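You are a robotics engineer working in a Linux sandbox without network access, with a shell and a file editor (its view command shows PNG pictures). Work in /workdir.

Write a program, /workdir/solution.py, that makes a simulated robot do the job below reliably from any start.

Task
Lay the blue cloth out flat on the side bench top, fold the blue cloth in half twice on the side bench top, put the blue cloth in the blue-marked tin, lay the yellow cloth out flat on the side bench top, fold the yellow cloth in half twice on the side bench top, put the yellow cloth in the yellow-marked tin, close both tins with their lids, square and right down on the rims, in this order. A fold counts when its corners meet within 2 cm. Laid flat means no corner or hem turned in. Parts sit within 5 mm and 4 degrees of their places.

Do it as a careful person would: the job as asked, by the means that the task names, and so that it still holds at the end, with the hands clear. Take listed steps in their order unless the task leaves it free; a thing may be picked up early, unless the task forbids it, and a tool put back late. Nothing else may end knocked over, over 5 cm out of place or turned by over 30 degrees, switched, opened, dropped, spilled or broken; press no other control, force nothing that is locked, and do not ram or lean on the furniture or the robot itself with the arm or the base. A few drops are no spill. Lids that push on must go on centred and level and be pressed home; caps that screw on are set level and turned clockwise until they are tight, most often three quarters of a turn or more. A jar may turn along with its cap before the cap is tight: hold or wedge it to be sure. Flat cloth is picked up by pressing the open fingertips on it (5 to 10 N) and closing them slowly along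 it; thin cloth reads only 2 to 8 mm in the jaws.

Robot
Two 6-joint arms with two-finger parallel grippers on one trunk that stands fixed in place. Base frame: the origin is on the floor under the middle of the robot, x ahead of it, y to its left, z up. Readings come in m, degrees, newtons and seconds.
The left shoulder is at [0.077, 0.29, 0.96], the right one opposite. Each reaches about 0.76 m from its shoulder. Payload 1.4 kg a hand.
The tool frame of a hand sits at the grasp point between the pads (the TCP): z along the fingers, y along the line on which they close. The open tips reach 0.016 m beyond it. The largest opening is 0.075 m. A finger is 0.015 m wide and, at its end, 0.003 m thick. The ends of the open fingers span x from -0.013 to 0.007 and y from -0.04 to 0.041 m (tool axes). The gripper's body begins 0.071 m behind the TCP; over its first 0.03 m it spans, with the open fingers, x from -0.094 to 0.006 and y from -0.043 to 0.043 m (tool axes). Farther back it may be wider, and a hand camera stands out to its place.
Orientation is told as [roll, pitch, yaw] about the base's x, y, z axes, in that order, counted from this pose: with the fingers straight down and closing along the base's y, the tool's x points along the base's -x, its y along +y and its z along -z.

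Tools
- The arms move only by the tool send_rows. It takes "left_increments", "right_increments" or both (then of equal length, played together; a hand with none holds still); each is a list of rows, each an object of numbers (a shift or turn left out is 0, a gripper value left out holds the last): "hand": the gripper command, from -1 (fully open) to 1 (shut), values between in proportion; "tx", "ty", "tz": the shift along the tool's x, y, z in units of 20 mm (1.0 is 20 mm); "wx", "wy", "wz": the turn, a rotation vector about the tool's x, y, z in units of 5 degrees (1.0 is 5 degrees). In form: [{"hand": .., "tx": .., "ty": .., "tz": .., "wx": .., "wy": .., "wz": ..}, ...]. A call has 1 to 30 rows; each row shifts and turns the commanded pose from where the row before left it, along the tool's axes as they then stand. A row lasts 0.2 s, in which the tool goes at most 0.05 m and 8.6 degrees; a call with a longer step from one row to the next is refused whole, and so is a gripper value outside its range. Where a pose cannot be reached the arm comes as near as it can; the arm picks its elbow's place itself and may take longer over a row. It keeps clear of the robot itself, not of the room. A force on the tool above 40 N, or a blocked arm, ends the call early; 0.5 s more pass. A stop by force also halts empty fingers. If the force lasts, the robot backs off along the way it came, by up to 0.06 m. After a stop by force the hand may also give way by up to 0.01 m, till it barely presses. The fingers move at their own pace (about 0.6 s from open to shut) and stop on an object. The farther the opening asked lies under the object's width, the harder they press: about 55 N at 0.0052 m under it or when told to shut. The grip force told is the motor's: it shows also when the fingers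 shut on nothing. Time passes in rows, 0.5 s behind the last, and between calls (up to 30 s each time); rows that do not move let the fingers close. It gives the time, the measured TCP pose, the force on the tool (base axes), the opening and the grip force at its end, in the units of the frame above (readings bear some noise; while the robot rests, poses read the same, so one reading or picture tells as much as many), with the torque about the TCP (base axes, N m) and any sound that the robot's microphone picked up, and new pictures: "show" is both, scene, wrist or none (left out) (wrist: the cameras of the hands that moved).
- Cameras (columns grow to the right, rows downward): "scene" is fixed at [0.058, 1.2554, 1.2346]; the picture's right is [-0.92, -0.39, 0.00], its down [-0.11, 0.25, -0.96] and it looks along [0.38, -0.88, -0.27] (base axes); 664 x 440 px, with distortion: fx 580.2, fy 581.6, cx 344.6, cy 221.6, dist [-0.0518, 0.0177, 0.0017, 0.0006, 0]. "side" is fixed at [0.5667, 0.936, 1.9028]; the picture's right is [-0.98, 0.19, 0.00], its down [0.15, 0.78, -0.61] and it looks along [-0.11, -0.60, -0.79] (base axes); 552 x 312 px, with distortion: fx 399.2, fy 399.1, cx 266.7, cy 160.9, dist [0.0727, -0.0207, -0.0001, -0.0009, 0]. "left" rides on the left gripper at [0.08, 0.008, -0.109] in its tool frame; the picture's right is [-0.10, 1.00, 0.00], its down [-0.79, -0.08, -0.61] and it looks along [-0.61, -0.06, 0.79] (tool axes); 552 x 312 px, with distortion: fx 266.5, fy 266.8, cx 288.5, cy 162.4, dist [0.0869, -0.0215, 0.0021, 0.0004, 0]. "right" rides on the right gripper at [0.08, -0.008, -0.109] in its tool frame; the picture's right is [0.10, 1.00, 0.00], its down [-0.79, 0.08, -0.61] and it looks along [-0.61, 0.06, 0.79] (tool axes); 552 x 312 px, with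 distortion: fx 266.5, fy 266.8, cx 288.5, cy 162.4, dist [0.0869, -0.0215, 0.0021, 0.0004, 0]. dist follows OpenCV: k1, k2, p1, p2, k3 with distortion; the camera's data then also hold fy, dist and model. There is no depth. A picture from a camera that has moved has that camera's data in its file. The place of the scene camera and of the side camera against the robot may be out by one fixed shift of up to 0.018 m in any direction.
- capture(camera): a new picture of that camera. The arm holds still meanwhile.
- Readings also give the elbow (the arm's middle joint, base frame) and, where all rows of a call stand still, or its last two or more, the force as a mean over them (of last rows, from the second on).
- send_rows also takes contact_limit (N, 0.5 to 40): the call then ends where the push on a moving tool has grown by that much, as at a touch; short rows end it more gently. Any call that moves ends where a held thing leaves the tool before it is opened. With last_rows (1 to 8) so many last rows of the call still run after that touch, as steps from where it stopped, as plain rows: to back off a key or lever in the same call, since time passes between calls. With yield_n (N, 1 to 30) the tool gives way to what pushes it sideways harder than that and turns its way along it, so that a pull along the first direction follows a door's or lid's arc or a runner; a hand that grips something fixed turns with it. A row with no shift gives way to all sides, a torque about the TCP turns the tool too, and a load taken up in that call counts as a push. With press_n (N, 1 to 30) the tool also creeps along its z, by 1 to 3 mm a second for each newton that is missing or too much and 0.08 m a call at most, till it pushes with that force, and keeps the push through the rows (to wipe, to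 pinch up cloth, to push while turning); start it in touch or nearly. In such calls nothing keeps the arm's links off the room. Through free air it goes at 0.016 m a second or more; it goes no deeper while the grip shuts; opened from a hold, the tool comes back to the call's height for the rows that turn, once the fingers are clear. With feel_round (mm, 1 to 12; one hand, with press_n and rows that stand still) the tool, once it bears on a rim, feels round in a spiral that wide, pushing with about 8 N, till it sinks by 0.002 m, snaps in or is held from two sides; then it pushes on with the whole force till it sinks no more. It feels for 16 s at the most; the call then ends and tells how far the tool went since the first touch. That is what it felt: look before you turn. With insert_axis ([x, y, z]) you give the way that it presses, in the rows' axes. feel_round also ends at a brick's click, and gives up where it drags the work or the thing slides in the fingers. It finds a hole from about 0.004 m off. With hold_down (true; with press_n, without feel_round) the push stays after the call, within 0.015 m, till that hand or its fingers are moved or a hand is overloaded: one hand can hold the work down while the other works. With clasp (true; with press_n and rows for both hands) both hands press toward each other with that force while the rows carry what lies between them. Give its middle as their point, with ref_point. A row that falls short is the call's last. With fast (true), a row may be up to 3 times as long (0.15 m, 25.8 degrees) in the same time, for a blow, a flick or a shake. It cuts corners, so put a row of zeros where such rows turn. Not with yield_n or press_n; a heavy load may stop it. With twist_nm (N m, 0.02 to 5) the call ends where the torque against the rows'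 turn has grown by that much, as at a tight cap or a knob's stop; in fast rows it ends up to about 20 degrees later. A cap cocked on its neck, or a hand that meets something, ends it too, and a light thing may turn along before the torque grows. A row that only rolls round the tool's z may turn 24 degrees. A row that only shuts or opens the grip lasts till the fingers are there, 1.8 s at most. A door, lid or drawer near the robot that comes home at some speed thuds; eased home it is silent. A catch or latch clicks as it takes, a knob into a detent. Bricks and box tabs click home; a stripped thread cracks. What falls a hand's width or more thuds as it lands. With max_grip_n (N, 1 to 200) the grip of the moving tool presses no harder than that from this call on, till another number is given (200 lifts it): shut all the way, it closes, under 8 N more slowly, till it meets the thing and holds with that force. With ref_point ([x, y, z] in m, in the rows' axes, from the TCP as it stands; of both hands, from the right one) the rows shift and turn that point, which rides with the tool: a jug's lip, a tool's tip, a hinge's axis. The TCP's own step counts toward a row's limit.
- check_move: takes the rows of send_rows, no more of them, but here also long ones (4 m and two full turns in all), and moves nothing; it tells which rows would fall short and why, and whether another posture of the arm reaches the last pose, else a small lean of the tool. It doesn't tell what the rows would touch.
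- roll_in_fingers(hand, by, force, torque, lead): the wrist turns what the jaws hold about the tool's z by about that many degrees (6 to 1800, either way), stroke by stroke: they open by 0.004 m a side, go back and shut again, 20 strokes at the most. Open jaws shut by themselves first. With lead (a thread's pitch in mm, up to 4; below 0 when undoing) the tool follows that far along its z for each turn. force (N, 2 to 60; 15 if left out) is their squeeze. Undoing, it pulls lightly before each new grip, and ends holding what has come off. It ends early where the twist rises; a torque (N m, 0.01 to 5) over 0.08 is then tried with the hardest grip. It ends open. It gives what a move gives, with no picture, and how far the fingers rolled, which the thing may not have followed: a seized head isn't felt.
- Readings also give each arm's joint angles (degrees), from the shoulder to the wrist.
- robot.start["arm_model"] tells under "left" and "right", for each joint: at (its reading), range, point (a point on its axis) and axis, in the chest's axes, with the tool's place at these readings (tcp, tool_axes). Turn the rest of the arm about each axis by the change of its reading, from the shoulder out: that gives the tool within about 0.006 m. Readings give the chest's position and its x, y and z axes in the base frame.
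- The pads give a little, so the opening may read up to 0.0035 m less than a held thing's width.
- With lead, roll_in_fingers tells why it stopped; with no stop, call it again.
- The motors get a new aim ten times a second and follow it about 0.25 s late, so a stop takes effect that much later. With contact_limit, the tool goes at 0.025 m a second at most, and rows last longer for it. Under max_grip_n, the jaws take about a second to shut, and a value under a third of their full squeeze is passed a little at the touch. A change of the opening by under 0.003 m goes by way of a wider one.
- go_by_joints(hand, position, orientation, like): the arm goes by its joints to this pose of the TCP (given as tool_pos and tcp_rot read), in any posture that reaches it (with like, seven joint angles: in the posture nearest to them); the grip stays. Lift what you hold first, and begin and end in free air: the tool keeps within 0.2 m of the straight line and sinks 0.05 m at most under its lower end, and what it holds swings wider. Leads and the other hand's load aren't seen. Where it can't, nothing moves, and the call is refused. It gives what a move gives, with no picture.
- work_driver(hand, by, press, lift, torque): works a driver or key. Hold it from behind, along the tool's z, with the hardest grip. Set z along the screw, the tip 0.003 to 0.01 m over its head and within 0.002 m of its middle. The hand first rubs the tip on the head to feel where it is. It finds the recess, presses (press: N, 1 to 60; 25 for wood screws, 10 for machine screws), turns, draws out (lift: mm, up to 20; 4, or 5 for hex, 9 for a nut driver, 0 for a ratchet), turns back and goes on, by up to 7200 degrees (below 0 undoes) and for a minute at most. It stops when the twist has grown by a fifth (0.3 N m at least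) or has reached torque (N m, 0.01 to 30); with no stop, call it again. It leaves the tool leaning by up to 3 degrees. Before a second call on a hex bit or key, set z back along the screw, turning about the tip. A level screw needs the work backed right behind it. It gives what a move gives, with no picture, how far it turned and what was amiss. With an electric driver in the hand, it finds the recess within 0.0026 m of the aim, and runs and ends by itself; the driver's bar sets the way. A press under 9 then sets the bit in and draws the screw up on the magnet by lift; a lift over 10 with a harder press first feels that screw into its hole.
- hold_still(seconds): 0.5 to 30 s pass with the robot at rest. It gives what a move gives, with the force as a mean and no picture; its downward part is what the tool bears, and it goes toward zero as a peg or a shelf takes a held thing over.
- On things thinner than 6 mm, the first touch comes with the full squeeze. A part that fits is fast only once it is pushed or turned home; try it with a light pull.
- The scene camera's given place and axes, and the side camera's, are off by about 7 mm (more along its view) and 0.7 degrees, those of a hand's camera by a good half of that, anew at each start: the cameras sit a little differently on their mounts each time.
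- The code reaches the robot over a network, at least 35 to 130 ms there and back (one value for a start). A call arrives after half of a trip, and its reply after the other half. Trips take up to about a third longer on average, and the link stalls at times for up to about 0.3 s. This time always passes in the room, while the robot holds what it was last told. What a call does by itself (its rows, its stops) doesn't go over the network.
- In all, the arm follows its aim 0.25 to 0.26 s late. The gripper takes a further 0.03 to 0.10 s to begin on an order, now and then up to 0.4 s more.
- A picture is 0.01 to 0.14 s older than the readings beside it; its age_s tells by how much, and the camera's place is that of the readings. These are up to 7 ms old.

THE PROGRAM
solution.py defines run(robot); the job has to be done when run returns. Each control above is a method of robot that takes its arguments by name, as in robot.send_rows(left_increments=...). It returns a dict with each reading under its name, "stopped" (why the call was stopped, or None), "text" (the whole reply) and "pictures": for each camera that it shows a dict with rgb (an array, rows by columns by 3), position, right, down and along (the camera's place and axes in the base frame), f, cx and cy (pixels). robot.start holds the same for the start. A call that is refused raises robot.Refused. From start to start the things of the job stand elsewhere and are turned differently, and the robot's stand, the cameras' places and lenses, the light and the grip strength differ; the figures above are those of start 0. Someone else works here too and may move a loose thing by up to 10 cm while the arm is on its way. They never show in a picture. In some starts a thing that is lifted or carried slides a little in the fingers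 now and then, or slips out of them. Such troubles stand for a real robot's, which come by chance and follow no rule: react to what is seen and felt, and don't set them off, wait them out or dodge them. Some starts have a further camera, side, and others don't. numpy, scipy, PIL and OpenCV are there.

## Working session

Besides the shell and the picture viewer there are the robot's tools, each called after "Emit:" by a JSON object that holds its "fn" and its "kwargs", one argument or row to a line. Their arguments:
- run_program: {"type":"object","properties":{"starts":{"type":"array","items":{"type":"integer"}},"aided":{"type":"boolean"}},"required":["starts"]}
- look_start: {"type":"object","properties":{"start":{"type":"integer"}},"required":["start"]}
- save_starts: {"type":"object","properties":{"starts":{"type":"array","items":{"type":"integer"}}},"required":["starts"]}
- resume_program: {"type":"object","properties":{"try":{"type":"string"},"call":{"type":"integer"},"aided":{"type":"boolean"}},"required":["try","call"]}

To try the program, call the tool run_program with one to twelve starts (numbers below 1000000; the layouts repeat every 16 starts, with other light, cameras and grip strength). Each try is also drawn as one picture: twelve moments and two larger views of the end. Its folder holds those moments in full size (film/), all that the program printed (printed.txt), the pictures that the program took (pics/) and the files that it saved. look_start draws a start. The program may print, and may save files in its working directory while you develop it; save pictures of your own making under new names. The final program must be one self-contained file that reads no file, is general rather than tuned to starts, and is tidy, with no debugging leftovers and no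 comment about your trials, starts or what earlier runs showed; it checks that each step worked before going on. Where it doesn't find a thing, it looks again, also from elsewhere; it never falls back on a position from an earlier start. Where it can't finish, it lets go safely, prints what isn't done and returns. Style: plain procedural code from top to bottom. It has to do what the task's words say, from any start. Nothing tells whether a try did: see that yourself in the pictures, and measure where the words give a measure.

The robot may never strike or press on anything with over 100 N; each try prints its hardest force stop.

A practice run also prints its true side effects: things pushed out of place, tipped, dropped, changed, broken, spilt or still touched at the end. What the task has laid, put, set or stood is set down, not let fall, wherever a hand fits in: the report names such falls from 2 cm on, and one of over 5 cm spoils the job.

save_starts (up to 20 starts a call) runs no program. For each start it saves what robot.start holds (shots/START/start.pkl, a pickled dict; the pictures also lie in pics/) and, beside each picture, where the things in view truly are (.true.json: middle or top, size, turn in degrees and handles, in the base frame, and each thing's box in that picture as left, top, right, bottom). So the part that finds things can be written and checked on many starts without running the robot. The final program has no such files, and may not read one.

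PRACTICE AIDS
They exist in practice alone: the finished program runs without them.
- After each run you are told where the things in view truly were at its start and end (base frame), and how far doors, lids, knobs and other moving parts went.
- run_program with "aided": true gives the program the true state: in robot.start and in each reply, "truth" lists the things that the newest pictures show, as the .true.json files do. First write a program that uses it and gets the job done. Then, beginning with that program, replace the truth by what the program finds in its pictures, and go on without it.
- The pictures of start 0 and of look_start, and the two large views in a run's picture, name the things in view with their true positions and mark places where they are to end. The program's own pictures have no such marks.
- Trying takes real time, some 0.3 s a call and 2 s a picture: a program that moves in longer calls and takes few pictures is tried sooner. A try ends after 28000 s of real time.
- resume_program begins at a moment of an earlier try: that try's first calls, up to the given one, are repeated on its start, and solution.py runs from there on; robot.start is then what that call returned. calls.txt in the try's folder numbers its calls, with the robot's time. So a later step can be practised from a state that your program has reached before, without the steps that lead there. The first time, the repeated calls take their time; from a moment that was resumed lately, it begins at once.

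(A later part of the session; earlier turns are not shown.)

```bash
cd /workdir/dev; ls; wc -l p*.py; cat p6_fold.py
```

```text
F
L
M
N
O
__pycache__
ba.py
big.py
build.py
calls.py
corner.py
corners.pkl
crop.py
ed.py
feas.py
film.py
fit.py
kin.py
lib.py
mock.py
off.py
ortho.py
over.py
p1_arm.py
p2_vision.py
p3_cloth.py
p4_hold.py
p5_flat.py
p6_fold.py
p7_lids.py
p8_run.py
plot.py
probe.pkl
queue.txt
rec.py
shapes.py
sheet.py
st.py
st2.py
stat1.py
stat2.py
summ.py
t_a.py
t_b.py
t_body.py
t_c.py
t_cal.py
t_d.py
t_e.py
t_f.py
t_f2.py
t_flat.py
t_g.py
t_h.py
t_i.py
t_j.py
t_k.py
t_l.py
t_m.py
t_n.py
t_o.py
t_p.py
t_q.py
t_r.py
t_s.py
t_t.py
t_u.py
t_v.py
t_w.py
t_x.py
t_z.py
tips.py
tucks.py
vis.py
x_all.py
x_body.py
x_cal.py
x_dyn.py
x_f1.py
x_f2.py
x_flat.py
x_fold.py
x_lid.py
x_lv.py
x_one.py
x_pinch.py
x_sc.py
x_scoop.py
x_sw.py
x_t2.py
x_tin.py
x_two.py
zoom.py
   408 p1_arm.py
   311 p2_vision.py
   215 p3_cloth.py
   353 p4_hold.py
   321 p5_flat.py
   284 p6_fold.py
   232 p7_lids.py
    28 p8_run.py
    10 plot.py
  2162 total


# ---------------------------------------------------------------- folding

PATIENCE = 5000  # the robot's time in seconds at which it gives up on the cloths


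def note(text):
    print(f"{STATE['reply']['time']:.0f} s: {text}")


def side_middle(shape, ends):
    """The point of the outline that lies half way between two corners."""
    return shape["outline"][np.linalg.norm(shape["outline"] - ends[:, None], axis=2).max(0).argmin()]


def fold_fault(shape, folds):
    """How far the layers lie apart, by the outline of a cloth that is folded in half this often."""
    sides = np.sort(cv2.minAreaRect(shape["outline"].astype(np.float32))[1])
    print("extent", folds, np.round(sides * 1e3), "fill %.2f" % (shape["area"] / sides.prod()))  #DEV
    return max(np.abs(sides * [2, folds] - 1.055 * CLOTH).max(), (0.995 - shape["area"] / sides.prod()) * CLOTH)


def seam_fault(colour, views, tip, out, height):
    """How far the top corner of the folded cloth, where its two seams meet, lies from a tip that points this way.

    It is also at fault where the cloth inside those seams isn't plain: then another layer's edge lies there.
    """
    view = best_view(views, tip - out * 0.015)
    ticks = np.arange(-0.012, 0.07, 0.0006)
    a, b = (np.r_[toward(heading(out) + angle * DEG), 0] for angle in (135, -135))
    points = above(tip, height) + ticks[:, None, None] * a + ticks[:, None] * b
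    image, cloth = sample(view, stitch_brightness(view, colour), points), shrunk(sample(view, cloth_pixels(view, colour), points) > 0.5, 7)
    seams = []
    for axis in (0, 1):
        smooth = ndimage.gaussian_filter(image, np.roll([0.7, 2.1], axis))
        ridge = np.clip((smooth - np.maximum(np.roll(smooth, 3, axis), np.roll(smooth, -3, axis))) / SEAM[colour], -0.5, 1) * cloth
        seams.append(np.max([np.mean([np.roll(ridge, (round(k * slope), -k), (axis, 1 - axis)) for k in range(3, 36, 2)], axis=0)
                             for slope in np.arange(-0.3, 0.31, 0.05)], axis=0))
    score = np.minimum(*seams)[:-48, :-48]
    row, column = np.unravel_index(score.argmax(), score.shape)
    shade = sample(view, np.log(view["rgb"].mean(2) + 5), points)
    detail = np.abs(ndimage.gaussian_filter(shade, 1.5) - ndimage.gaussian_filter(shade, 3.5))[row + 9:row + 45, column + 9:column + 45]
    print("extent corner s%.2f d%.0f r%.0f" % (score.max(), distance(points[row, column], tip - out * 0.0055) * 1e3, np.percentile(detail, 97) * 1e3))  #DEV
    return max(distance(points[row, column], tip - out * 0.0055), np.percentile(detail, 97) / 2)


def corner_fault(colour, shape, k, height):
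    """Look from close by how far the top layer lies off this corner of the outline."""
    tip = outline_corners(shape)[k]
    return seam_fault(colour, shape["views"] + views_of("left", around(tip, 0.03), 1, True), tip, diagonal(find_quad(shape), k), height)


def first_fold(colour, shape):
    """Lift the cloth by the middles of its side hems, so that it hangs doubled, and lay it down with the corners trailing."""
    corners, grips = outline_corners(shape), {}
    for hand, ends in zip(HANDS, (corners[[3, 2]], corners[[0, 1]])):
        yaw = heading(ends[1] - ends[0]) - SIDE[hand] * np.pi / 2
        grips[hand] = make_grip(hand, shape, side_middle(shape, ends) + unit(ends[0] - ends[1]) * 0.0015, yaw, 15,
                                gap=PINCH_GAP + STATE["deeper"], margin=0.007, rock=True)
    if not (all(grips.values()) and pinch(colour, grips, 1)) or STATE["wedged"]:  # a wedged tuft folds off the middle
        STATE.update(deeper=(STATE["deeper"] + 0.006) % 0.015, stretches=0)
        return False
    STATE["deeper"] = 0
    plan = dict(line=toward(np.pi / 2), rotations={hand: turn((-SIDE[hand] * np.pi / 2 - grip["yaw"]) * UP) @ grip["rotation"]
                                                   for hand, grip in grips.items()})
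    middle = work_spot(colour, CLOTH / 2, 0.04)
    STATE["cloths"][colour] = around(middle, 0.13)
    route = ((-0.145, 0.135), (-0.135, 0.115), (-0.055, 0.085), (0.005, 0.03), (0.023, 0.012), (0.035, 0.008))
    if not (hang(plan, middle + [route[0][0], 0], route[0][1])
            and carry([edge_at(plan, middle + [ahead, 0], up) for ahead, up in route[1:]], stride=0.012)):
        return False
    slip_off(dict.fromkeys(HANDS, np.array([0.025, 0])))
    rep("fold1")  #DEV
    return True


def tin_lean(colour):
    """By how many degrees the right hand has to lean to reach into the tin."""
    return next((lean for lean in range(0, 43, 3)
                 if leeway("right", tip_pose(STATE["tins"][colour], 0.01, attitude(tins_yaw(), lean * DEG))) > 0), 0)


def smooth(hand, spot, way):
    """Pin the layers with one fingertip and open the other one this way over the hems that stand up; it presses thrice, last at the spot."""
    floor, pin = spot[2] - STATE["bench_z"], spot[:2] - way * 0.07
    rotation = max((attitude(heading(way) - np.pi / 2, lean * DEG) for lean in sorted(range(-27, 43, 3), key=abs)),
                   key=lambda each: min([DEG] + [leeway(hand, tip_pose(pin + way * out, up, each)) for out in (0, 0.035) for up in (0, 0.06)]))
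    gaps = np.r_[np.full(7, 0.01), np.linspace(0.015, 0.05, 8), np.repeat([0.054, 0.062, 0.07], 8)]
    lifts = np.r_[np.minimum(gaps[:15] / 7, 0.0045), np.tile([0.0045, 0.0045, 0.001, -0.002, -0.003, -0.003, -0.002, 0.002], 3)]
    poses = [leant(tip_pose(pin + way * gap / 2, floor + lift / 2 + item([0.055, 0.03, 0.015, 0.007, 0], k), rotation), lift / gap, heading(way))
             for k, (gap, lift) in enumerate(zip(gaps, lifts))]
    if move({hand: poses[0]}, gaps={hand: gaps[0]}, rest=1):
        play({hand: poses[:-1]}, {hand: gaps}, [0] * 5 + [3, 6], rest=1, free=False)
    print("smooth", fingers(hand, spot[:2], -way))  #DEV
    move({hand: tip_pose(spot[:2] - way * 0.035, 0.055, rotation)}, stride=0.02)


def smooth_corner(hand, corner, way):
    """Smooth the hems that face this way, first where they were held and then at their corner."""
    for aside, inward in ((0.026, 0.006), (0.008, 0.011)):
        smooth(hand, corner + np.r_[toward(heading(way) - np.pi / 2) * aside - way * inward, 0], way)
        rep("smoothed")  #DEV


def scoop(hand, colour, grip):
    """Scoop up the hems and peel them back; where a layer stays behind, lay the others back on it."""
    if not (grip and pinch(colour, {hand: grip}, 1)):
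        return False
    rep("pinched")  #DEV
    way = unit(grip["bite"][0] - grip["bite"][1])
    hem, along = grip["bite"][0] - way * 0.012, toward(grip["yaw"])
    if not carry([{hand: tip_pose(jaws(grip) - way * 0.055, 0.074, grip["rotation"])}], stride=0.012, rest=2):
        return False
    view = look(hand)
    strip = np.array([[above(jaws(grip) + way * out + along * aside, 0.002) for out in np.arange(-0.008, 0.015, 0.002)]
                      for aside in np.arange(-0.024, 0.02, 0.002)])
    own, bare = (sample(view, mask, strip).sum() for mask in cloth_and_ground(view, colour))
    print("left behind", round(own), round(bare)); rep("peeled")  #DEV
    if own <= bare / 3 and opening(hand) > 0.0006 * grip["layers"]:
        return True
    STATE["deeper"] = min(STATE["deeper"] + 0.006, 0.012)
    if carry([{hand: tip_pose(jaws(grip) + way * ahead, height, grip["rotation"])} for ahead, height in ((-0.008, 0.035), (0.002, 0.012))],
             stride=0.01):
        slip_off({hand: way * 0.014})
        smooth_corner(hand, above(hem - along * 0.032, 0.003), way)
        rep("laid back")  #DEV
    return False


def turn_over(landing, route, **options):
    """Take the left hand through places (beyond the landing's bite, height, degrees by which the fingers point back)."""
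    spot, way = landing["bite"][1], toward(landing["yaw"] + np.pi / 2)
    return carry([{"left": leant(tip_pose(spot + way * beyond, up, attitude(landing["yaw"])), roll * DEG, heading(-way))}
                  for beyond, up, roll in route], stride=0.012, **options)


def second_fold(colour, shape):
    """Scoop up both layers at the right, turn that half over on to the left one and draw the square within the right hand's reach."""
    corners = find_quad(shape)
    way = unit(corners[3] - corners[0])
    grip, landing = (make_grip("left", shape, corners[near] + 0.25 * (corners[far] - corners[near]), heading(way) - np.pi / 2,
                               gap=0.038 + STATE["deeper"], layers=2, push=9, hover=0.025, rock=True)
                     for near, far in ((0, 1), (3, 2)))
    if not (landing and scoop("left", colour, grip)
            and turn_over(landing, ((-0.088, 0.088, 20), (-0.053, 0.078, 35), (-0.022, 0.052, 45)), rest=2, free=True)):
        return False
    landing["target"] = corners[3]
    if follow_edge("left", colour, landing):  # the lower half may have been drawn along
        shift = landing["target"] - corners[3]
        landing["bite"], corners = landing["bite"] + shift, corners + shift
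    STATE.update(deeper=0, stalls=1)
    rep("over")  #DEV
    if not turn_over(landing, ((-0.003, 0.025, 45), (0.001, 0.01, 45)), rest=1):
        return False
    print("NOTE track", np.round((tip_of(measured("left"))[:2] - landing["bite"][1]) * 1e3), np.round((corners - find_quad(shape))[0] * 1e3))  #DEV
    move({"left": here("left", 0.016)}, gaps={"left": 0.02}, rest=2, free=False)
    turn_over(landing, ((0.023, 0.03, 45), (0.023, 0.06, 0)))
    rep("off")  #DEV
    STATE["cloths"][colour] = around(corners.mean(0) - way * 0.05, 0.09)
    smooth_corner("left", above(corners[3], 0.003), way)
    rep("fold2")  #DEV
    first, last = (within_reach("left", tip_pose(corners.mean(0) + way * ahead, 0.003, attitude(grip["yaw"]))) for ahead in (0.035, -0.075))
    if put_down("left", first, 4):
        move({"left": last}, stride=0.008, push=4, rest=1, free=False)
    rep("drawn")  #DEV
    return rise(["left"], CLEAR, stride=0.02)


def take_up(colour, shape):
    """Scoop the folded cloth up by the hems next to its corners; return the grip, or None."""
    park(["left"])
    locate_tins()
    corners = find_quad(shape)
    grip = make_grip("right", shape, corners[3] + 0.4 * (corners[2] - corners[3]), heading(corners[2] - corners[3]), tin_lean(colour),
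                     gap=0.044 + STATE["deeper"], layers=4, push=11, hover=0.03, rock=True)
    return grip if scoop("right", colour, grip) else None


def stow(colour, shape, grip):
    """Trail the scooped cloth into its tin; tell whether it stayed in the jaws till there."""
    tin, square, yaw = STATE["tins"][colour], tins_yaw(), grip["yaw"]
    way, offsets = toward(square + np.pi / 2), shape["outline"] - jaws(grip)
    ends, length = offsets @ toward(yaw), (offsets @ toward(yaw - np.pi / 2)).max()
    spot, rotation = tin - toward(square) * (ends.min() + ends.max() - 0.008) / 2, turn((square - yaw) * UP) @ grip["rotation"]
    lift = [{"right": tip_pose(jaws(grip) - way * back * length, up, grip["rotation"])} for back, up in ((0.8, length), (1, 0.16))]
    route = [{"right": tip_pose(spot + way * aside, up, rotation)} for aside, up in (
        (0.12, 0.16), (-0.048, 0.16), (-0.048, length + 0.032), (-0.063, length + 0.02), (0.4 * length - 0.063, 0.9 * length),
        (0.7 * length - 0.063, 0.65 * length), (0.93 * length - 0.063, 0.35 * length), (length - 0.063, 0.015))]
    if not (carry(lift, stride=0.015, rest=2) and carry(route[:2], stride=0.02, rest=3, free=True) and carry(route[2:], stride=0.01, rest=1)):
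        return False
    rep("in")  #DEV
    slip_off({"right": way * 0.02})
    rep("off")  #DEV
    smooth_corner("right", above(spot + toward(square) * (ends.min() + 0.007) + way * 0.053, 0.006), way)
    rep("stowed"); print("tin", np.round(tin * 1e3))  #DEV
    return True


def lies_in_tin(colour):
    """Tell whether the cloth covers the word in its tin and keeps within the rim."""
    tin = STATE["tins"][colour]
    views = views_of("right", around(tin, 0.1), 3, True)
    rim = tin + square_sides(tins_yaw(), RIM, (0,), (-0.004,))[0]
    rim = np.dstack([rim, np.full(rim.shape[:2], STATE["bench_z"] + TIN_HEIGHT)])
    over = sum(sample(view, tint(view, colour), rim) for view in views) > len(views) - 0.5
    print("in tin?", np.sum(over), [find_lettering(view, colour) is None for view in views])  #DEV
    seam_fault(colour, views + views_of("right", around(STATE["corner"], 0.03), 1, True), STATE["corner"], toward(tins_yaw() + 135 * DEG), 0.012)  #DEV
    rep("final"); mark("tin")  #DEV
    return np.sum(over) < 2 and all(find_lettering(view, colour) is None for view in views)


def fetch_back(colour):
    """Pinch up a cloth that lies in or on the tins and bring it back to the free part of the bench."""
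    middle = np.mean(list(STATE["tins"].values()), axis=0)
    views = views_of("right", around(middle, 0.2), 3)
    points = grid(middle, 0.3, 0.003, 0.008)
    cloth = sum(sample(view, tint(view, colour), points) for view in views) > len(views) / 2
    off = np.min([np.abs((points[..., :2] - tin) @ turn(tins_yaw() * UP)[:2, :2]).max(2) for tin in STATE["tins"].values()], axis=0)
    if any(find_lettering(view, colour) is not None for view in views):
        cloth &= np.abs(points[..., :2] - STATE["tins"][colour]).max(2) > TIN / 2
    depth = ndimage.distance_transform_edt(cloth & (np.abs(off - TIN / 2) > 0.012)) * 0.003
    if depth.max() < 0.012:
        return False
    spot = points.reshape(-1, 3)[depth.argmax(), :2]
    yaw = heading(spot - ARMS["right"]["base"][:2])
    over = within_reach("right", tip_pose(spot, 0.02, attitude(yaw)))
    grip = dict(PLAIN_PINCH, bite=[spot + way * toward(yaw + np.pi / 2) * PINCH_GAP / 2 for way in (1, -1)], rotation=over[1])
    if travel({"right": within_reach("right", tip_pose(spot, CLEAR, over[1]))}, gaps={"right": PINCH_GAP}) \
            and move({"right": over}, stride=0.015) and not shut_on({"right": grip}):
        STATE["cloths"][colour] = around(work_spot(colour), 0.16)
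        carry([{"right": here("right", 0.3)}, {"right": here("right", 0.3, work_spot(colour) - spot)}])
        set_down(colour)
    return True


def put_away(colour):
    """Lay the cloth flat, fold it twice and put it in its tin; a fold that has gone wrong is opened again.

    Each round looks at the cloth and does what it needs next. The checks grow milder as the time runs out.
    """
    folds, rounds, smoothed = 0, 0, False
    STATE.update(tried=[], area=0, stalls=0, stretches=0, combings=0, deeper=0)
    while (time_left := PATIENCE - STATE["reply"]["time"]) > 0:
        if OVER(): return False  #DEV
        set_down(colour)
        park(["right"])
        shape, spare = survey_cloth(colour), np.interp(time_left - PATIENCE / 4 * (colour == "blue"), (0, 400, 900), (0.06, 0.012, 0))
        STATE["shape"] = shape; DEV("state"); mark("round")  #DEV
        if shape is None:
            park(["left"])
            if not fetch_back(colour):
                return False
            folds = 0
            continue
        rounds += 1
        folds *= rounds < 10  # hems that can't be scooped up are laid out anew
        square = folds == 2 and fold_fault(shape, 2) < 0.017 + spare
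        if square and (fault := corner_fault(colour, shape, 3, 0.008)) < 0.012 + spare:
            note(f"the {colour} cloth is folded twice, with its top corner about {fault * 1000:.0f} mm off")
            if grip := take_up(colour, shape):
                if stow(colour, shape, grip) and lies_in_tin(colour):
                    note(f"the {colour} cloth lies in its tin")
                    del STATE["cloths"][colour]
                    return True
                set_down(colour)
                fetch_back(colour)
                folds = 0
            smoothed = False
        elif square and not smoothed:
            smoothed, corners = True, find_quad(shape)
            if travel({"left": within_reach("left", tip_pose(corners[3], CLEAR, attitude(heading(corners[2] - corners[3]))))}):
                smooth_corner("left", above(corners[3], 0.003), unit(corners[3] - corners[0]))
        elif folds and fold_fault(shape, 1) < 0.01 + spare and all(corner_fault(colour, shape, k, 0.004) < 0.014 + spare for k in (3, 0)):
            note(f"the {colour} cloth is folded once")
            second_fold(colour, shape)
            folds, smoothed = 2, False
        elif flatten(colour, shape, 0.007 + spare):
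            note(f"the {colour} cloth lies flat")
            first_fold(colour, shape)
            folds, rounds = 1, 0
        else:
            folds = 0
    return False
```

```bash
cd /workdir/dev; cat p5_flat.py p8_run.py x_all.py; cat /tmp/q2.py
```

```text
# ---------------------------------------------------------------- laying flat

SPANS = np.array([[[0, 3], [1, 2]], [[0, 1], [3, 2]], [[0, 2], [1, 3]]])  # between corners: across, along and diagonal


def spread(plan, middle):
    """Lift the cloth by the held edge and lay it down, trailing behind that edge.

    The hands come down backward, which lays out the tips that dangle beyond them.
    """
    way, gap = np.array([plan["way"], 0]), max(grip["gap"] for grip in plan["grips"].values())
    first, last = middle - way * (CLOTH / 2 + 0.07), middle + way * (CLOTH / 2 - 0.03)
    first[0] = max(first[0], STATE["near"] - 0.03, ARMS["left"]["base"][0] + 0.18)
    route = ((first + way * 0.01, 0.215), (first + way * 0.06, 0.19), (first + way * 0.12, 0.155), (last - way * 0.01, 0.036), (last, 0.026))
    if not (hang(plan, first, CLOTH + 0.03) and carry([edge_at(plan, spot + overhang(plan), up) for spot, up in route], stride=0.02)):
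        return False
    outward = {hand: unit((plan["rotations"][hand] @ grip["rotation"].T @ np.r_[grip["bite"][0] - grip["bite"][1], 0])[:2])
               for hand, grip in plan["grips"].items()}
    slant = {hand: unit(way + SIDE[hand] * plan["line"]) for hand in HANDS}
    if not carry([{hand: here(hand, 0.004, -0.02 * slant[hand]) for hand in HANDS}], stride=0.005, rest=1):
        return False
    print("laid")  #DEV
    release({hand: outward[hand] * gap / 2 + 0.022 * slant[hand] for hand in HANDS}, gap, 5)
    iron(outward)
    return rise(HANDS, 0.08, stride=0.02)


def iron(ways):
    """Brush the open fingers outward over the tips that stand up beyond them, and press those flat."""
    steps = ((0, 0.005), (0, 0.009), (0, 0.009), (0.005, 0.008), (0.01, 0.007), (0.013, 0.005), (0.013, 0.003), (0.013, 0.001))
    play({hand: [within_reach(hand, tip_pose(tip_of(measured(hand))[:2] + way * out, up, aimed(hand)[1])) for out, up in steps]
          for hand, way in ways.items()}, push=[0] * len(steps) + [1, 2], rest=3, free=False)


def draw_out(colour, shape, gap):
    """Lift the heap by a corner, or else by a tip of it, and trail it over the free part of the bench."""
    corners, (vertices, bend) = find_corners(shape), find_vertices(shape)
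    options = [(grip["cost"] + 2 * (k not in corners) + (not shape["hem"][k]) + STATE["chance"].uniform(0, 0.7)
                + tried_before(grip["target"]), grip)
               for k in list(vertices[bend[vertices] > 0]) + list(range(0, len(bend), 80))
               for grip in find_grips("left", shape, shape["outline"][k], gap)]
    if not options:
        return False
    grip = min(options, key=lambda option: option[0])[1]
    STATE["tried"].append(grip["target"])
    if not pinch(colour, {"left": grip}):
        return False
    tail, head = work_spot(colour) + [0.05, -0.1], work_spot(colour) + [-0.04, 0.17]
    rotation = attitude(np.clip(yaw_of(aimed("left")[1]), -50 * DEG, 20 * DEG))
    top = tip_pose(tail, 0.33, rotation)
    up = [here("left", 0.05), here("left", 0.2, (shape["middle"] - grip["target"]) / 2), straight(here("left", 0.33), top, 2)[0], top]
    down = [tip_pose(tail + (head - tail) * part, height, rotation) for part, height in ((0.2, 0.25), (0.9, 0.03), (1, 0.008))]
    if not (carry([{"left": pose} for pose in up], stride=0.03, rest=3) and carry([{"left": pose} for pose in down])):
        return False
    release({"left": unit(head - tail) * PINCH_GAP / 2})
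    return rise(["left"], 0.08, stride=0.02)


def tried_before(target):
    """The extra cost of a target for the attempts that have just failed near it."""
    return 2.5 * sum(distance(target, tried) < 0.03 for tried in STATE["tried"])


def rated_edges(shape):
    """Pairs of outline points to spread the cloth by, the best first: ends of a hem, or tips far apart."""
    outline, corners, (vertices, bend) = shape["outline"], find_corners(shape), find_vertices(shape)
    pairs = []
    for first, last in find_hems(shape):
        length = (last - first) % len(outline) * 0.001
        if 0.13 < length < 1.1 * CLOTH:
            loose = [k not in corners for k in (first, last)]
            pairs.append((max(CLOTH - length, 0) / 0.025 + 1.5 * sum(loose), first, last, (CLOTH - length) * (loose[1] - loose[0])))
    for a, b in itertools.combinations(vertices[bend[vertices] > 0], 2):
        length = distance(outline[a], outline[b])
        if length > 0.16:
            crosswise = length > 1.17 * CLOTH and shape["area"] > 0.42 * CLOTH ** 2
            pairs.append((10 - 8 * length + 4 * crosswise + sum(k not in corners for k in (a, b)), a, b, 0))
    return sorted([(cost + STATE["chance"].uniform(0, 0.7) + tried_before(outline[a]) + tried_before(outline[b]),
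                    outline[a], outline[b], *rest) for cost, a, b, *rest in pairs], key=lambda edge: edge[0])


def find_quad(shape):
    """Corners of the four-sided figure that fits the outline: near right, far right, far left, near left."""
    outline = shape["outline"]
    middle, _, angle = cv2.minAreaRect(outline.astype(np.float32))
    sides = []
    for normal in wrap(angle * DEG, np.pi / 2) + np.array([2, 3, 0, 1]) * np.pi / 2:
        out, along = (outline - middle) @ toward(normal), (outline - middle) @ toward(normal + np.pi / 2)
        sides.append(fit_line(outline[out.max() - out < np.minimum(along.max() - np.abs(along) - 0.01, out.max())]))
    return np.array([meeting(sides[k], sides[(k + 1) % 4]) for k in range(4)])


def off_outline(shape, points):
    return np.linalg.norm(shape["outline"] - points[:, None], axis=2).min(1)


def corner_indices(shape):
    """Indices of the outline's farthest points along its diagonals: near right, far right, far left, near left."""
    quad = find_quad(shape)
    return [(shape["outline"] @ diagonal(quad, k)).argmax() for k in range(4)]


def diagonal(quad, k):
    return unit(unit(quad[k] - quad[k - 1]) + unit(quad[k] - quad[(k + 1) % 4]))


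def outline_corners(shape):
    return shape["outline"][corner_indices(shape)]


def best_view(views, spot):
    """The view that shows the spot from nearest and steepest, with no finger in the way."""
    def merit(view):
        way = view["place"] - above(spot, 0)
        shown = sample(view, ~grown(ARMS[view["hand"]]["fingers"], 9), grid(spot, 0.04, 0.004)).mean()
        return shown ** 8 * way[2] / (way @ way) ** 2

    return max(views, key=merit)


def tip_angle(colour, shape, tip, out):
    """The angle of the outline at a corner that points this way."""
    near = cloth_shape([best_view(shape["views"], tip - out * 0.015)], colour, tip, 0.075, 0.002, 0.0007)
    if near is None:
        return np.pi
    reach = np.where(np.linalg.norm(near["outline"] - tip, axis=1) < 0.03, near["outline"] @ out, -1)
    steps = reach.argmax() + np.arange(-25, 26)
    outline = np.roll(near["outline"], -round(steps[reach.take(steps, mode="wrap") > reach.max() - 0.005].mean()), 0)
    return np.arccos(unit(outline[6:13].mean(0) - outline[0]) @ unit(outline[-12:-5].mean(0) - outline[0]) * 0.9999)


def corner_faults(colour, shape):
    """For each corner of a spread cloth: whether its tip curls down, which blunts it, whether it is turned in, and how far it falls short."""
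    quad, corners = find_quad(shape), outline_corners(shape)
    angles = np.array([tip_angle(colour, shape, corners[k], diagonal(quad, k)) for k in range(4)])
    short = np.sort([slack(shape)[(SPANS == k).any(2)] for k in range(4)])
    seam = np.array([min(shape["hem"].take(k + way * np.arange(8, 40), mode="wrap").mean() for way in (1, -1)) for k in corner_indices(shape)])
    print("flat? area %.2f" % (shape["area"] / CLOTH ** 2), np.round(slack(shape).ravel() * 1e3), np.round(angles / DEG), np.round(off_outline(shape, quad) * 1e3))  #DEV
    tucked = (angles > 150 * DEG) & (off_outline(shape, quad) > 0.009) | (seam < 0.15) & (short[:, 2] > 0.02) & (short[:, 1] > 0.009)
    return angles > 140 * DEG, tucked, short[:, :2].mean(1)


def slack(shape):
    """By how much the corners are too close together, for each of the SPANS."""
    ends = outline_corners(shape)[SPANS]
    return CLOTH * np.sqrt([[1], [1], [2]]) - np.linalg.norm(ends[:, :, 0] - ends[:, :, 1], axis=2)


def stances(hand, spots, other):
    """Lists of poses in which the hand presses its shut fingertips on the spots, leaning away from the other place."""
    base, found = ARMS[hand]["base"], []
    far = max(spots, key=lambda spot: distance(spot, base))
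    for yaw, lean in itertools.product((0, -45, 45, -90, 90), (0, 16, 32)):
        upright = tip_pose(far, 0.01, attitude(heading(far - base[:2]) + yaw * DEG))
        rotation = within_reach(hand, leant(upright, lean * DEG, heading(other - spots[0])))[1]
        poses = [tip_pose(spot, 0, rotation) for spot in spots]
        if all(leeway(hand, pose) > 0 and clear_of_tins(pose) for pose in poses):
            found.append((np.arccos(min(-rotation[2, 2], 1)) + abs(yaw) * DEG / 6, poses))
    return found


def put_down(hand, pose, push, sweep=(0, 0)):
    """Bring the shut fingertips down on a place and press; they come in along the sweep."""
    high, *path = (within_reach(hand, (pose[0] + up * UP - back * np.r_[sweep, 0], pose[1]))
                   for back, up in ((0, 0.07), (1, 0.02), (1, 0.011), (0.7, 0.008), (0.4, 0.006), (0.1, 0.004), (0, 0)))
    if not (travel({hand: high}, gaps={hand: 0}) and move({hand: path[0]}, stride=0.02, rest=2)):
        return False
    settle({hand: path[0]}, 0.002)
    return play({hand: path[1:]}, push=[0] * 5 + [push / 2, push], rest=2, free=False)


def stroke(lines, sweeps, push):
    """Press a hand's shut fingertips on the start of each of two lines and draw them along, both at once."""
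    for line in lines:
        while in_tins(line[1], 0.022) and distance(*line) > 0.004:
            line[1] += unit(line[0] - line[1]) * 0.004
    options = [(a[0] + b[0], dict(zip(hands, (a[1], b[1])))) for hands in (HANDS, HANDS[::-1]) for a, b in
               itertools.product(stances(hands[0], lines[0], lines[1][0]), stances(hands[1], lines[1], lines[0][0]))]
    for _, poses in sorted(options, key=lambda option: option[0]):
        if all(clearance({hand: within_reach(hand, (first[0] + up * UP, first[1])) for (hand, (first, _)), up in zip(poses.items(), lifts)})
               > ARM_ROOM + 0.018 for lifts in ((0, 0), (0, 0.07), (0.08, 0.08))):
            if all(put_down(hand, poses[hand][0], push, sweep) for hand, sweep in zip(poses, sweeps)):
                play({hand: straight(*ends, 5) for hand, ends in poses.items()}, push=push, rest=2, free=False)
                print("  stroked", *[(hand[0], np.round(tip_of(a)[:2], 2), round(distance(a[0], b[0]) * 1e3), fingers(hand, tip_of(a)[:2], unit(b[0] - a[0])[:2]).split("inner")[1][:-7]) for hand, (a, b) in poses.items()])  #DEV
            rise(HANDS, 0.03, stride=0.015)
            return rise(HANDS, CLEAR, gaps=dict.fromkeys(HANDS, PINCH_GAP))
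    print("no stance")  #DEV
    return False


def stretch(shape, curled):
    """Press the tips flat and draw apart those between which the cloth is slackest; tell whether the hands could.

    The fingers come in over a tip that stands up from the inside, and over one that curls down from the outside.
    """
    corners, quad, short = outline_corners(shape), find_quad(shape), slack(shape)
    worst = (short.max(1) - [0.004, 0.004, 0]).argmax() if short.max() > 0.005 else 2
    done = []
    for ends, length in zip(SPANS[worst], short[worst]):
        if length > 0.004 or curled[ends].any() or not STATE["stretches"]:
            spots = [corners[k] + diagonal(quad, k) * (np.clip((quad[k] - corners[k]) @ diagonal(quad, k), 0, 0.01) * 0.6 * ~curled[k] - 0.008)
                     for k in ends]
            done.append(stroke([[a, a + unit(a - b) * (max(length, 0) / 2 + 0.013)] for a, b in (spots, spots[::-1])],
                               [diagonal(quad, k) * (-0.008 if curled[k] else 0.016) for k in ends], 4))
    return any(done)


def riding(hand, spot, frames):
    """Lists of poses, each with its cost, in which the hand presses on the spot while the cloth slides through the frames."""
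    found = []
    for yaw, (lean, way) in itertools.product(np.arange(-180, 180, 20) * DEG, ((0, 0), (14, 180), (26, 180), (16, 120), (30, 120))):
        upright = [composed(frame, tip_pose(spot, 0, attitude(yaw))) for frame in frames]
        if all(abs(solve(hand, pose)[5]) < 115 * DEG for pose in upright):
            poses = [within_reach(hand, leant(pose, lean * DEG, -SIDE[hand] * way * DEG)) for pose in upright]
            if all(leeway(hand, pose) > 0 and clear_of_tins(pose) for pose in poses):
                cramped = max(0.02 - off_plate(hand, chain(hand, joints_for(hand, poses[-2]))[1])[0], 0)
                found.append((max(np.arccos(min(-pose[1][2, 2], 1)) for pose in poses) + 50 * cramped, poses))
    return found


def slide(goals, ahead=0.0, stride=0.014):
    """Slide the cloth on under both hands' fingertips."""
    line = unit(tip_of(goals["left"]) - tip_of(goals["right"]))[:2]
    return move({hand: (pose[0] + [ahead, 0, 0], pose[1]) for hand, pose in goals.items()}, stride,
                push=3, slants={hand: 0.3 * SIDE[hand] * line for hand in HANDS}, rest=1, free=False)


def brush(hand, shift):
    """Skim the shut fingertips outward over a tip that is curled back on top, and press it flat."""
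    first = here(hand, 0.006)
    ends = [tip_pose(tip_of(first)[:2] + shift, up, attitude(yaw_of(first[1]))) for up in (0.006, 0.004, 0.002, 0)]
    path = [within_reach(hand, pose) for pose in [first] * 2 + straight(first, ends[0], 10) + ends[1:]]
    if all(has_room(hand, pose, 0.004) for pose in path):
        play({hand: path}, push=[0] * len(path) + [2, 4], rest=3, free=False)
        print("NOTE brushed", fingers(hand, tip_of(path[-1])[:2], unit(shift)).split("inner")[1][:-7])  #DEV


def comb(colour, shape, k, angle):
    """Slide a corner whose tip is tucked under just past the bench's edge and back, so that the edge hooks the tip out.

    The corner then points so many degrees off straight ahead.
    """
    quad, home = find_quad(shape), work_spot(colour)
    out, middle = diagonal(quad, k), quad.mean(0)
    depth = max(2 * off_outline(shape, quad)[k] - 0.004, 0.7 * slack(shape)[(SPANS == k).any(2)].max())
    tip = quad[k] - out * np.clip(depth, 0.021, 0.07)
    swing = np.copysign(angle * DEG, out[1]) - heading(out)
    edge = np.array([STATE["near"] - (turn(swing * UP)[:2, :2] @ (tip - middle))[0], home[1]])
    stops = [(middle + (home - middle) * part, swing * part) for part in (0, 1 / 3, 2 / 3, 1)]
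    stops += [(edge - [0.012, 0], swing), (edge - [0.04, 0], swing), (home + [0.025, 0], np.copysign(135 * DEG, out[1]) - heading(out))]
    frames = [composed((np.r_[spot, 0], turn(turned * UP)), (-np.r_[middle, 0], np.eye(3))) for spot, turned in stops]
    options = [(a[0] + b[0], dict(zip(hands, (a[1], b[1])))) for hands in (HANDS, HANDS[::-1]) for a, b in
               itertools.product(riding(hands[0], tip - out * 0.06, frames), riding(hands[1], outline_corners(shape)[k - 2] + out * 0.042, frames))]
    for _, paths in sorted(options, key=lambda option: option[0]):
        route, (lead, other) = [dict(zip(paths, poses)) for poses in zip(*paths.values())], paths
        lifted = [{hand: (pose[0] + up * UP, pose[1]) for (hand, pose), up in zip(route[0].items(), (0, 0.07))}]
        if all(clearance(poses) > ARM_ROOM + 0.012 for poses in route[::-1] + lifted):
            break
    else:
        print("no stance to comb", len(options))  #DEV
        return False
    print("comb", k, "swing %.0f lead %s cost %.0f" % (swing / DEG, lead, _ / DEG), np.round((tip - quad[k]) @ out * 1e3), "near", round(STATE["near"] * 1e3))  #DEV
    if all(put_down(hand, route[0][hand], 3) for hand in paths) and all(slide(goals) for goals in route[1:4]):
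        for beyond in (0.001, 0.008, 0.016, 0.024):
            ahead = 0.012 - beyond
            for _ in range(2):  # the hands lag behind
                slide(route[4], ahead)
                ahead = 0.012 - beyond - np.clip((tip_of(measured(lead)) - tip_of(aimed(lead)))[0], 0, 0.015)
            slide(route[4], 0.06, 0.008)
        slide(route[3])
        if slide(route[-1]):
            brush(lead, frames[-1][1][:2, :2] @ (quad[k] - tip + out * 0.043))
    rise(HANDS, 0.03, stride=0.015)
    rise(HANDS, CLEAR, gaps=dict.fromkeys(HANDS, PINCH_GAP))
    STATE["cloths"][colour] = around(stops[-1][0], 0.16)
    return True


def respread(colour, shape, edges):
    """Spread the cloth by the best of these edges, or draw it out with one hand where two get no farther.

    If the last try didn't open it, the fingers take a narrower bite, which leaves the lower layers.
    """
    stalled = shape["area"] < min(STATE["area"] + 0.05 * CLOTH ** 2, 0.6 * CLOTH ** 2)
    STATE.update(area=shape["area"], stalls=(STATE["stalls"] + 1) * stalled, stretches=0, combings=0)
    gap = 0.033 if stalled else PINCH_GAP
    plan = None if STATE["stalls"] % 3 == 2 else plan_hold(shape, edges, gap)
    if plan is None:
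        done = draw_out(colour, shape, gap)
    else:
        print("plan: way", plan["way"], "cost %.1f" % plan["cost"])  #DEV
        STATE["tried"] += [grip["target"] for grip in plan["grips"].values()]
        done = pinch_both(colour, plan) and spread(plan, work_spot(colour) + [0, plan["shift"]])
    if done:
        STATE["cloths"][colour], STATE["tried"] = around(work_spot(colour), 0.16), []


def flatten(colour, shape, tolerance):
    """Tell whether the cloth lies flat, with its tips pressed; if it doesn't, spread, comb or stretch it once."""
    edges = rated_edges(shape)[:8]
    stuck = shape["area"] < STATE["area"] + 0.04 * CLOTH ** 2  # the last spreading got it no farther
    if shape["area"] > (0.7 if stuck else 0.8) * CLOTH ** 2:
        (curled, tucked, short), corners, worst = corner_faults(colour, shape), outline_corners(shape), slack(shape).max()
        fault = max(worst, 0.024 * tucked.any(), 0.011 * curled.any(), (0.99 - shape["area"] / CLOTH ** 2) * CLOTH,
                    2 * off_outline(shape, find_quad(shape)).max() - 0.008)
        if STATE["stretches"] and fault < tolerance + 0.0015 * STATE["stretches"]:
            return True
        if tucked.any() and worst < (0.11 if stuck else 0.07) and STATE["combings"] < 1 + tucked.sum():
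            STATE.update(stretches=0, combings=STATE["combings"] + 1)
            if any(comb(colour, shape, k, angle) for k in (1, 2, 0, 3)[::(-1) ** STATE["combings"]] if tucked[k] for angle in (140, 155, 125)):
                return False
        if worst < item([0.025, -1] if tucked.any() else [0.045, 0.026, 0.016, -1], STATE["stretches"]) and stretch(shape, curled):
            STATE["stretches"] += 1
            return False
        faults = np.maximum(3 * tucked, np.clip(short / 0.01, 0, 4)) + list(map(tried_before, corners))
        edges = [(cost + 4, *rest) for cost, *rest in edges[:3]] + [
            (faults[ends].sum() + STATE["chance"].uniform(0, 1), *corners[ends], 0) for ends in SPANS[:2].reshape(4, 2)]
    respread(colour, shape, edges)
    return False


# ---------------------------------------------------------------- the job

def do_job():
    """Do the steps in their order; return what is left undone."""
    if not calibrate():
        return ["anything: the tins and the bench top weren't recognised"]
    frame_fix(STATE["robot"])  #DEV
    find_bench(STATE["survey"])
    park(["right"])
    for colour in COLOURS:
        STATE["colour"] = colour  #DEV
        for _ in range(3):
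            if colour not in STATE["cloths"]:
                search_bench()
        if not (colour in STATE["cloths"] and put_away(colour)):
            return [f"folding and putting away the {each} cloth" for each in COLOURS[COLOURS.index(colour):]] + ["closing the tins"]
    park(["left"])
    return [f"closing the {colour}-marked tin" for colour in COLOURS[::-1] if not close_tin(colour)]


def run(robot):
    set_up(robot)
    undone = do_job()
    set_down(None)
    park()
    print("not done: " + "; ".join(undone) if undone else "all steps done")

LIMIT=1500
def OVER(): return STATE['reply']['time']>LIMIT
sh=at('087_start3/mark_245.pkl'); corners=find_quad(sh)
print(travel({"left": within_reach("left", tip_pose(corners[3], CLEAR, attitude(heading(corners[2] - corners[3]))))}))
for a in (.034,.016): smooth_corner(corners,a); print(tip_of(aimed('left')),corners[3])
locate_tins=lambda:0; scoop=lambda h,c,g:pinch(c,{h:g},1)
g=take_up('blue',sh); print(stow('blue',sh,g),STATE['corner'])
views_of=lambda *a:[]
print(corner_fault('blue',sh,3,.008))
sh=at('085_start40/mark_731.pkl'); print(first_fold('yellow',sh))
```

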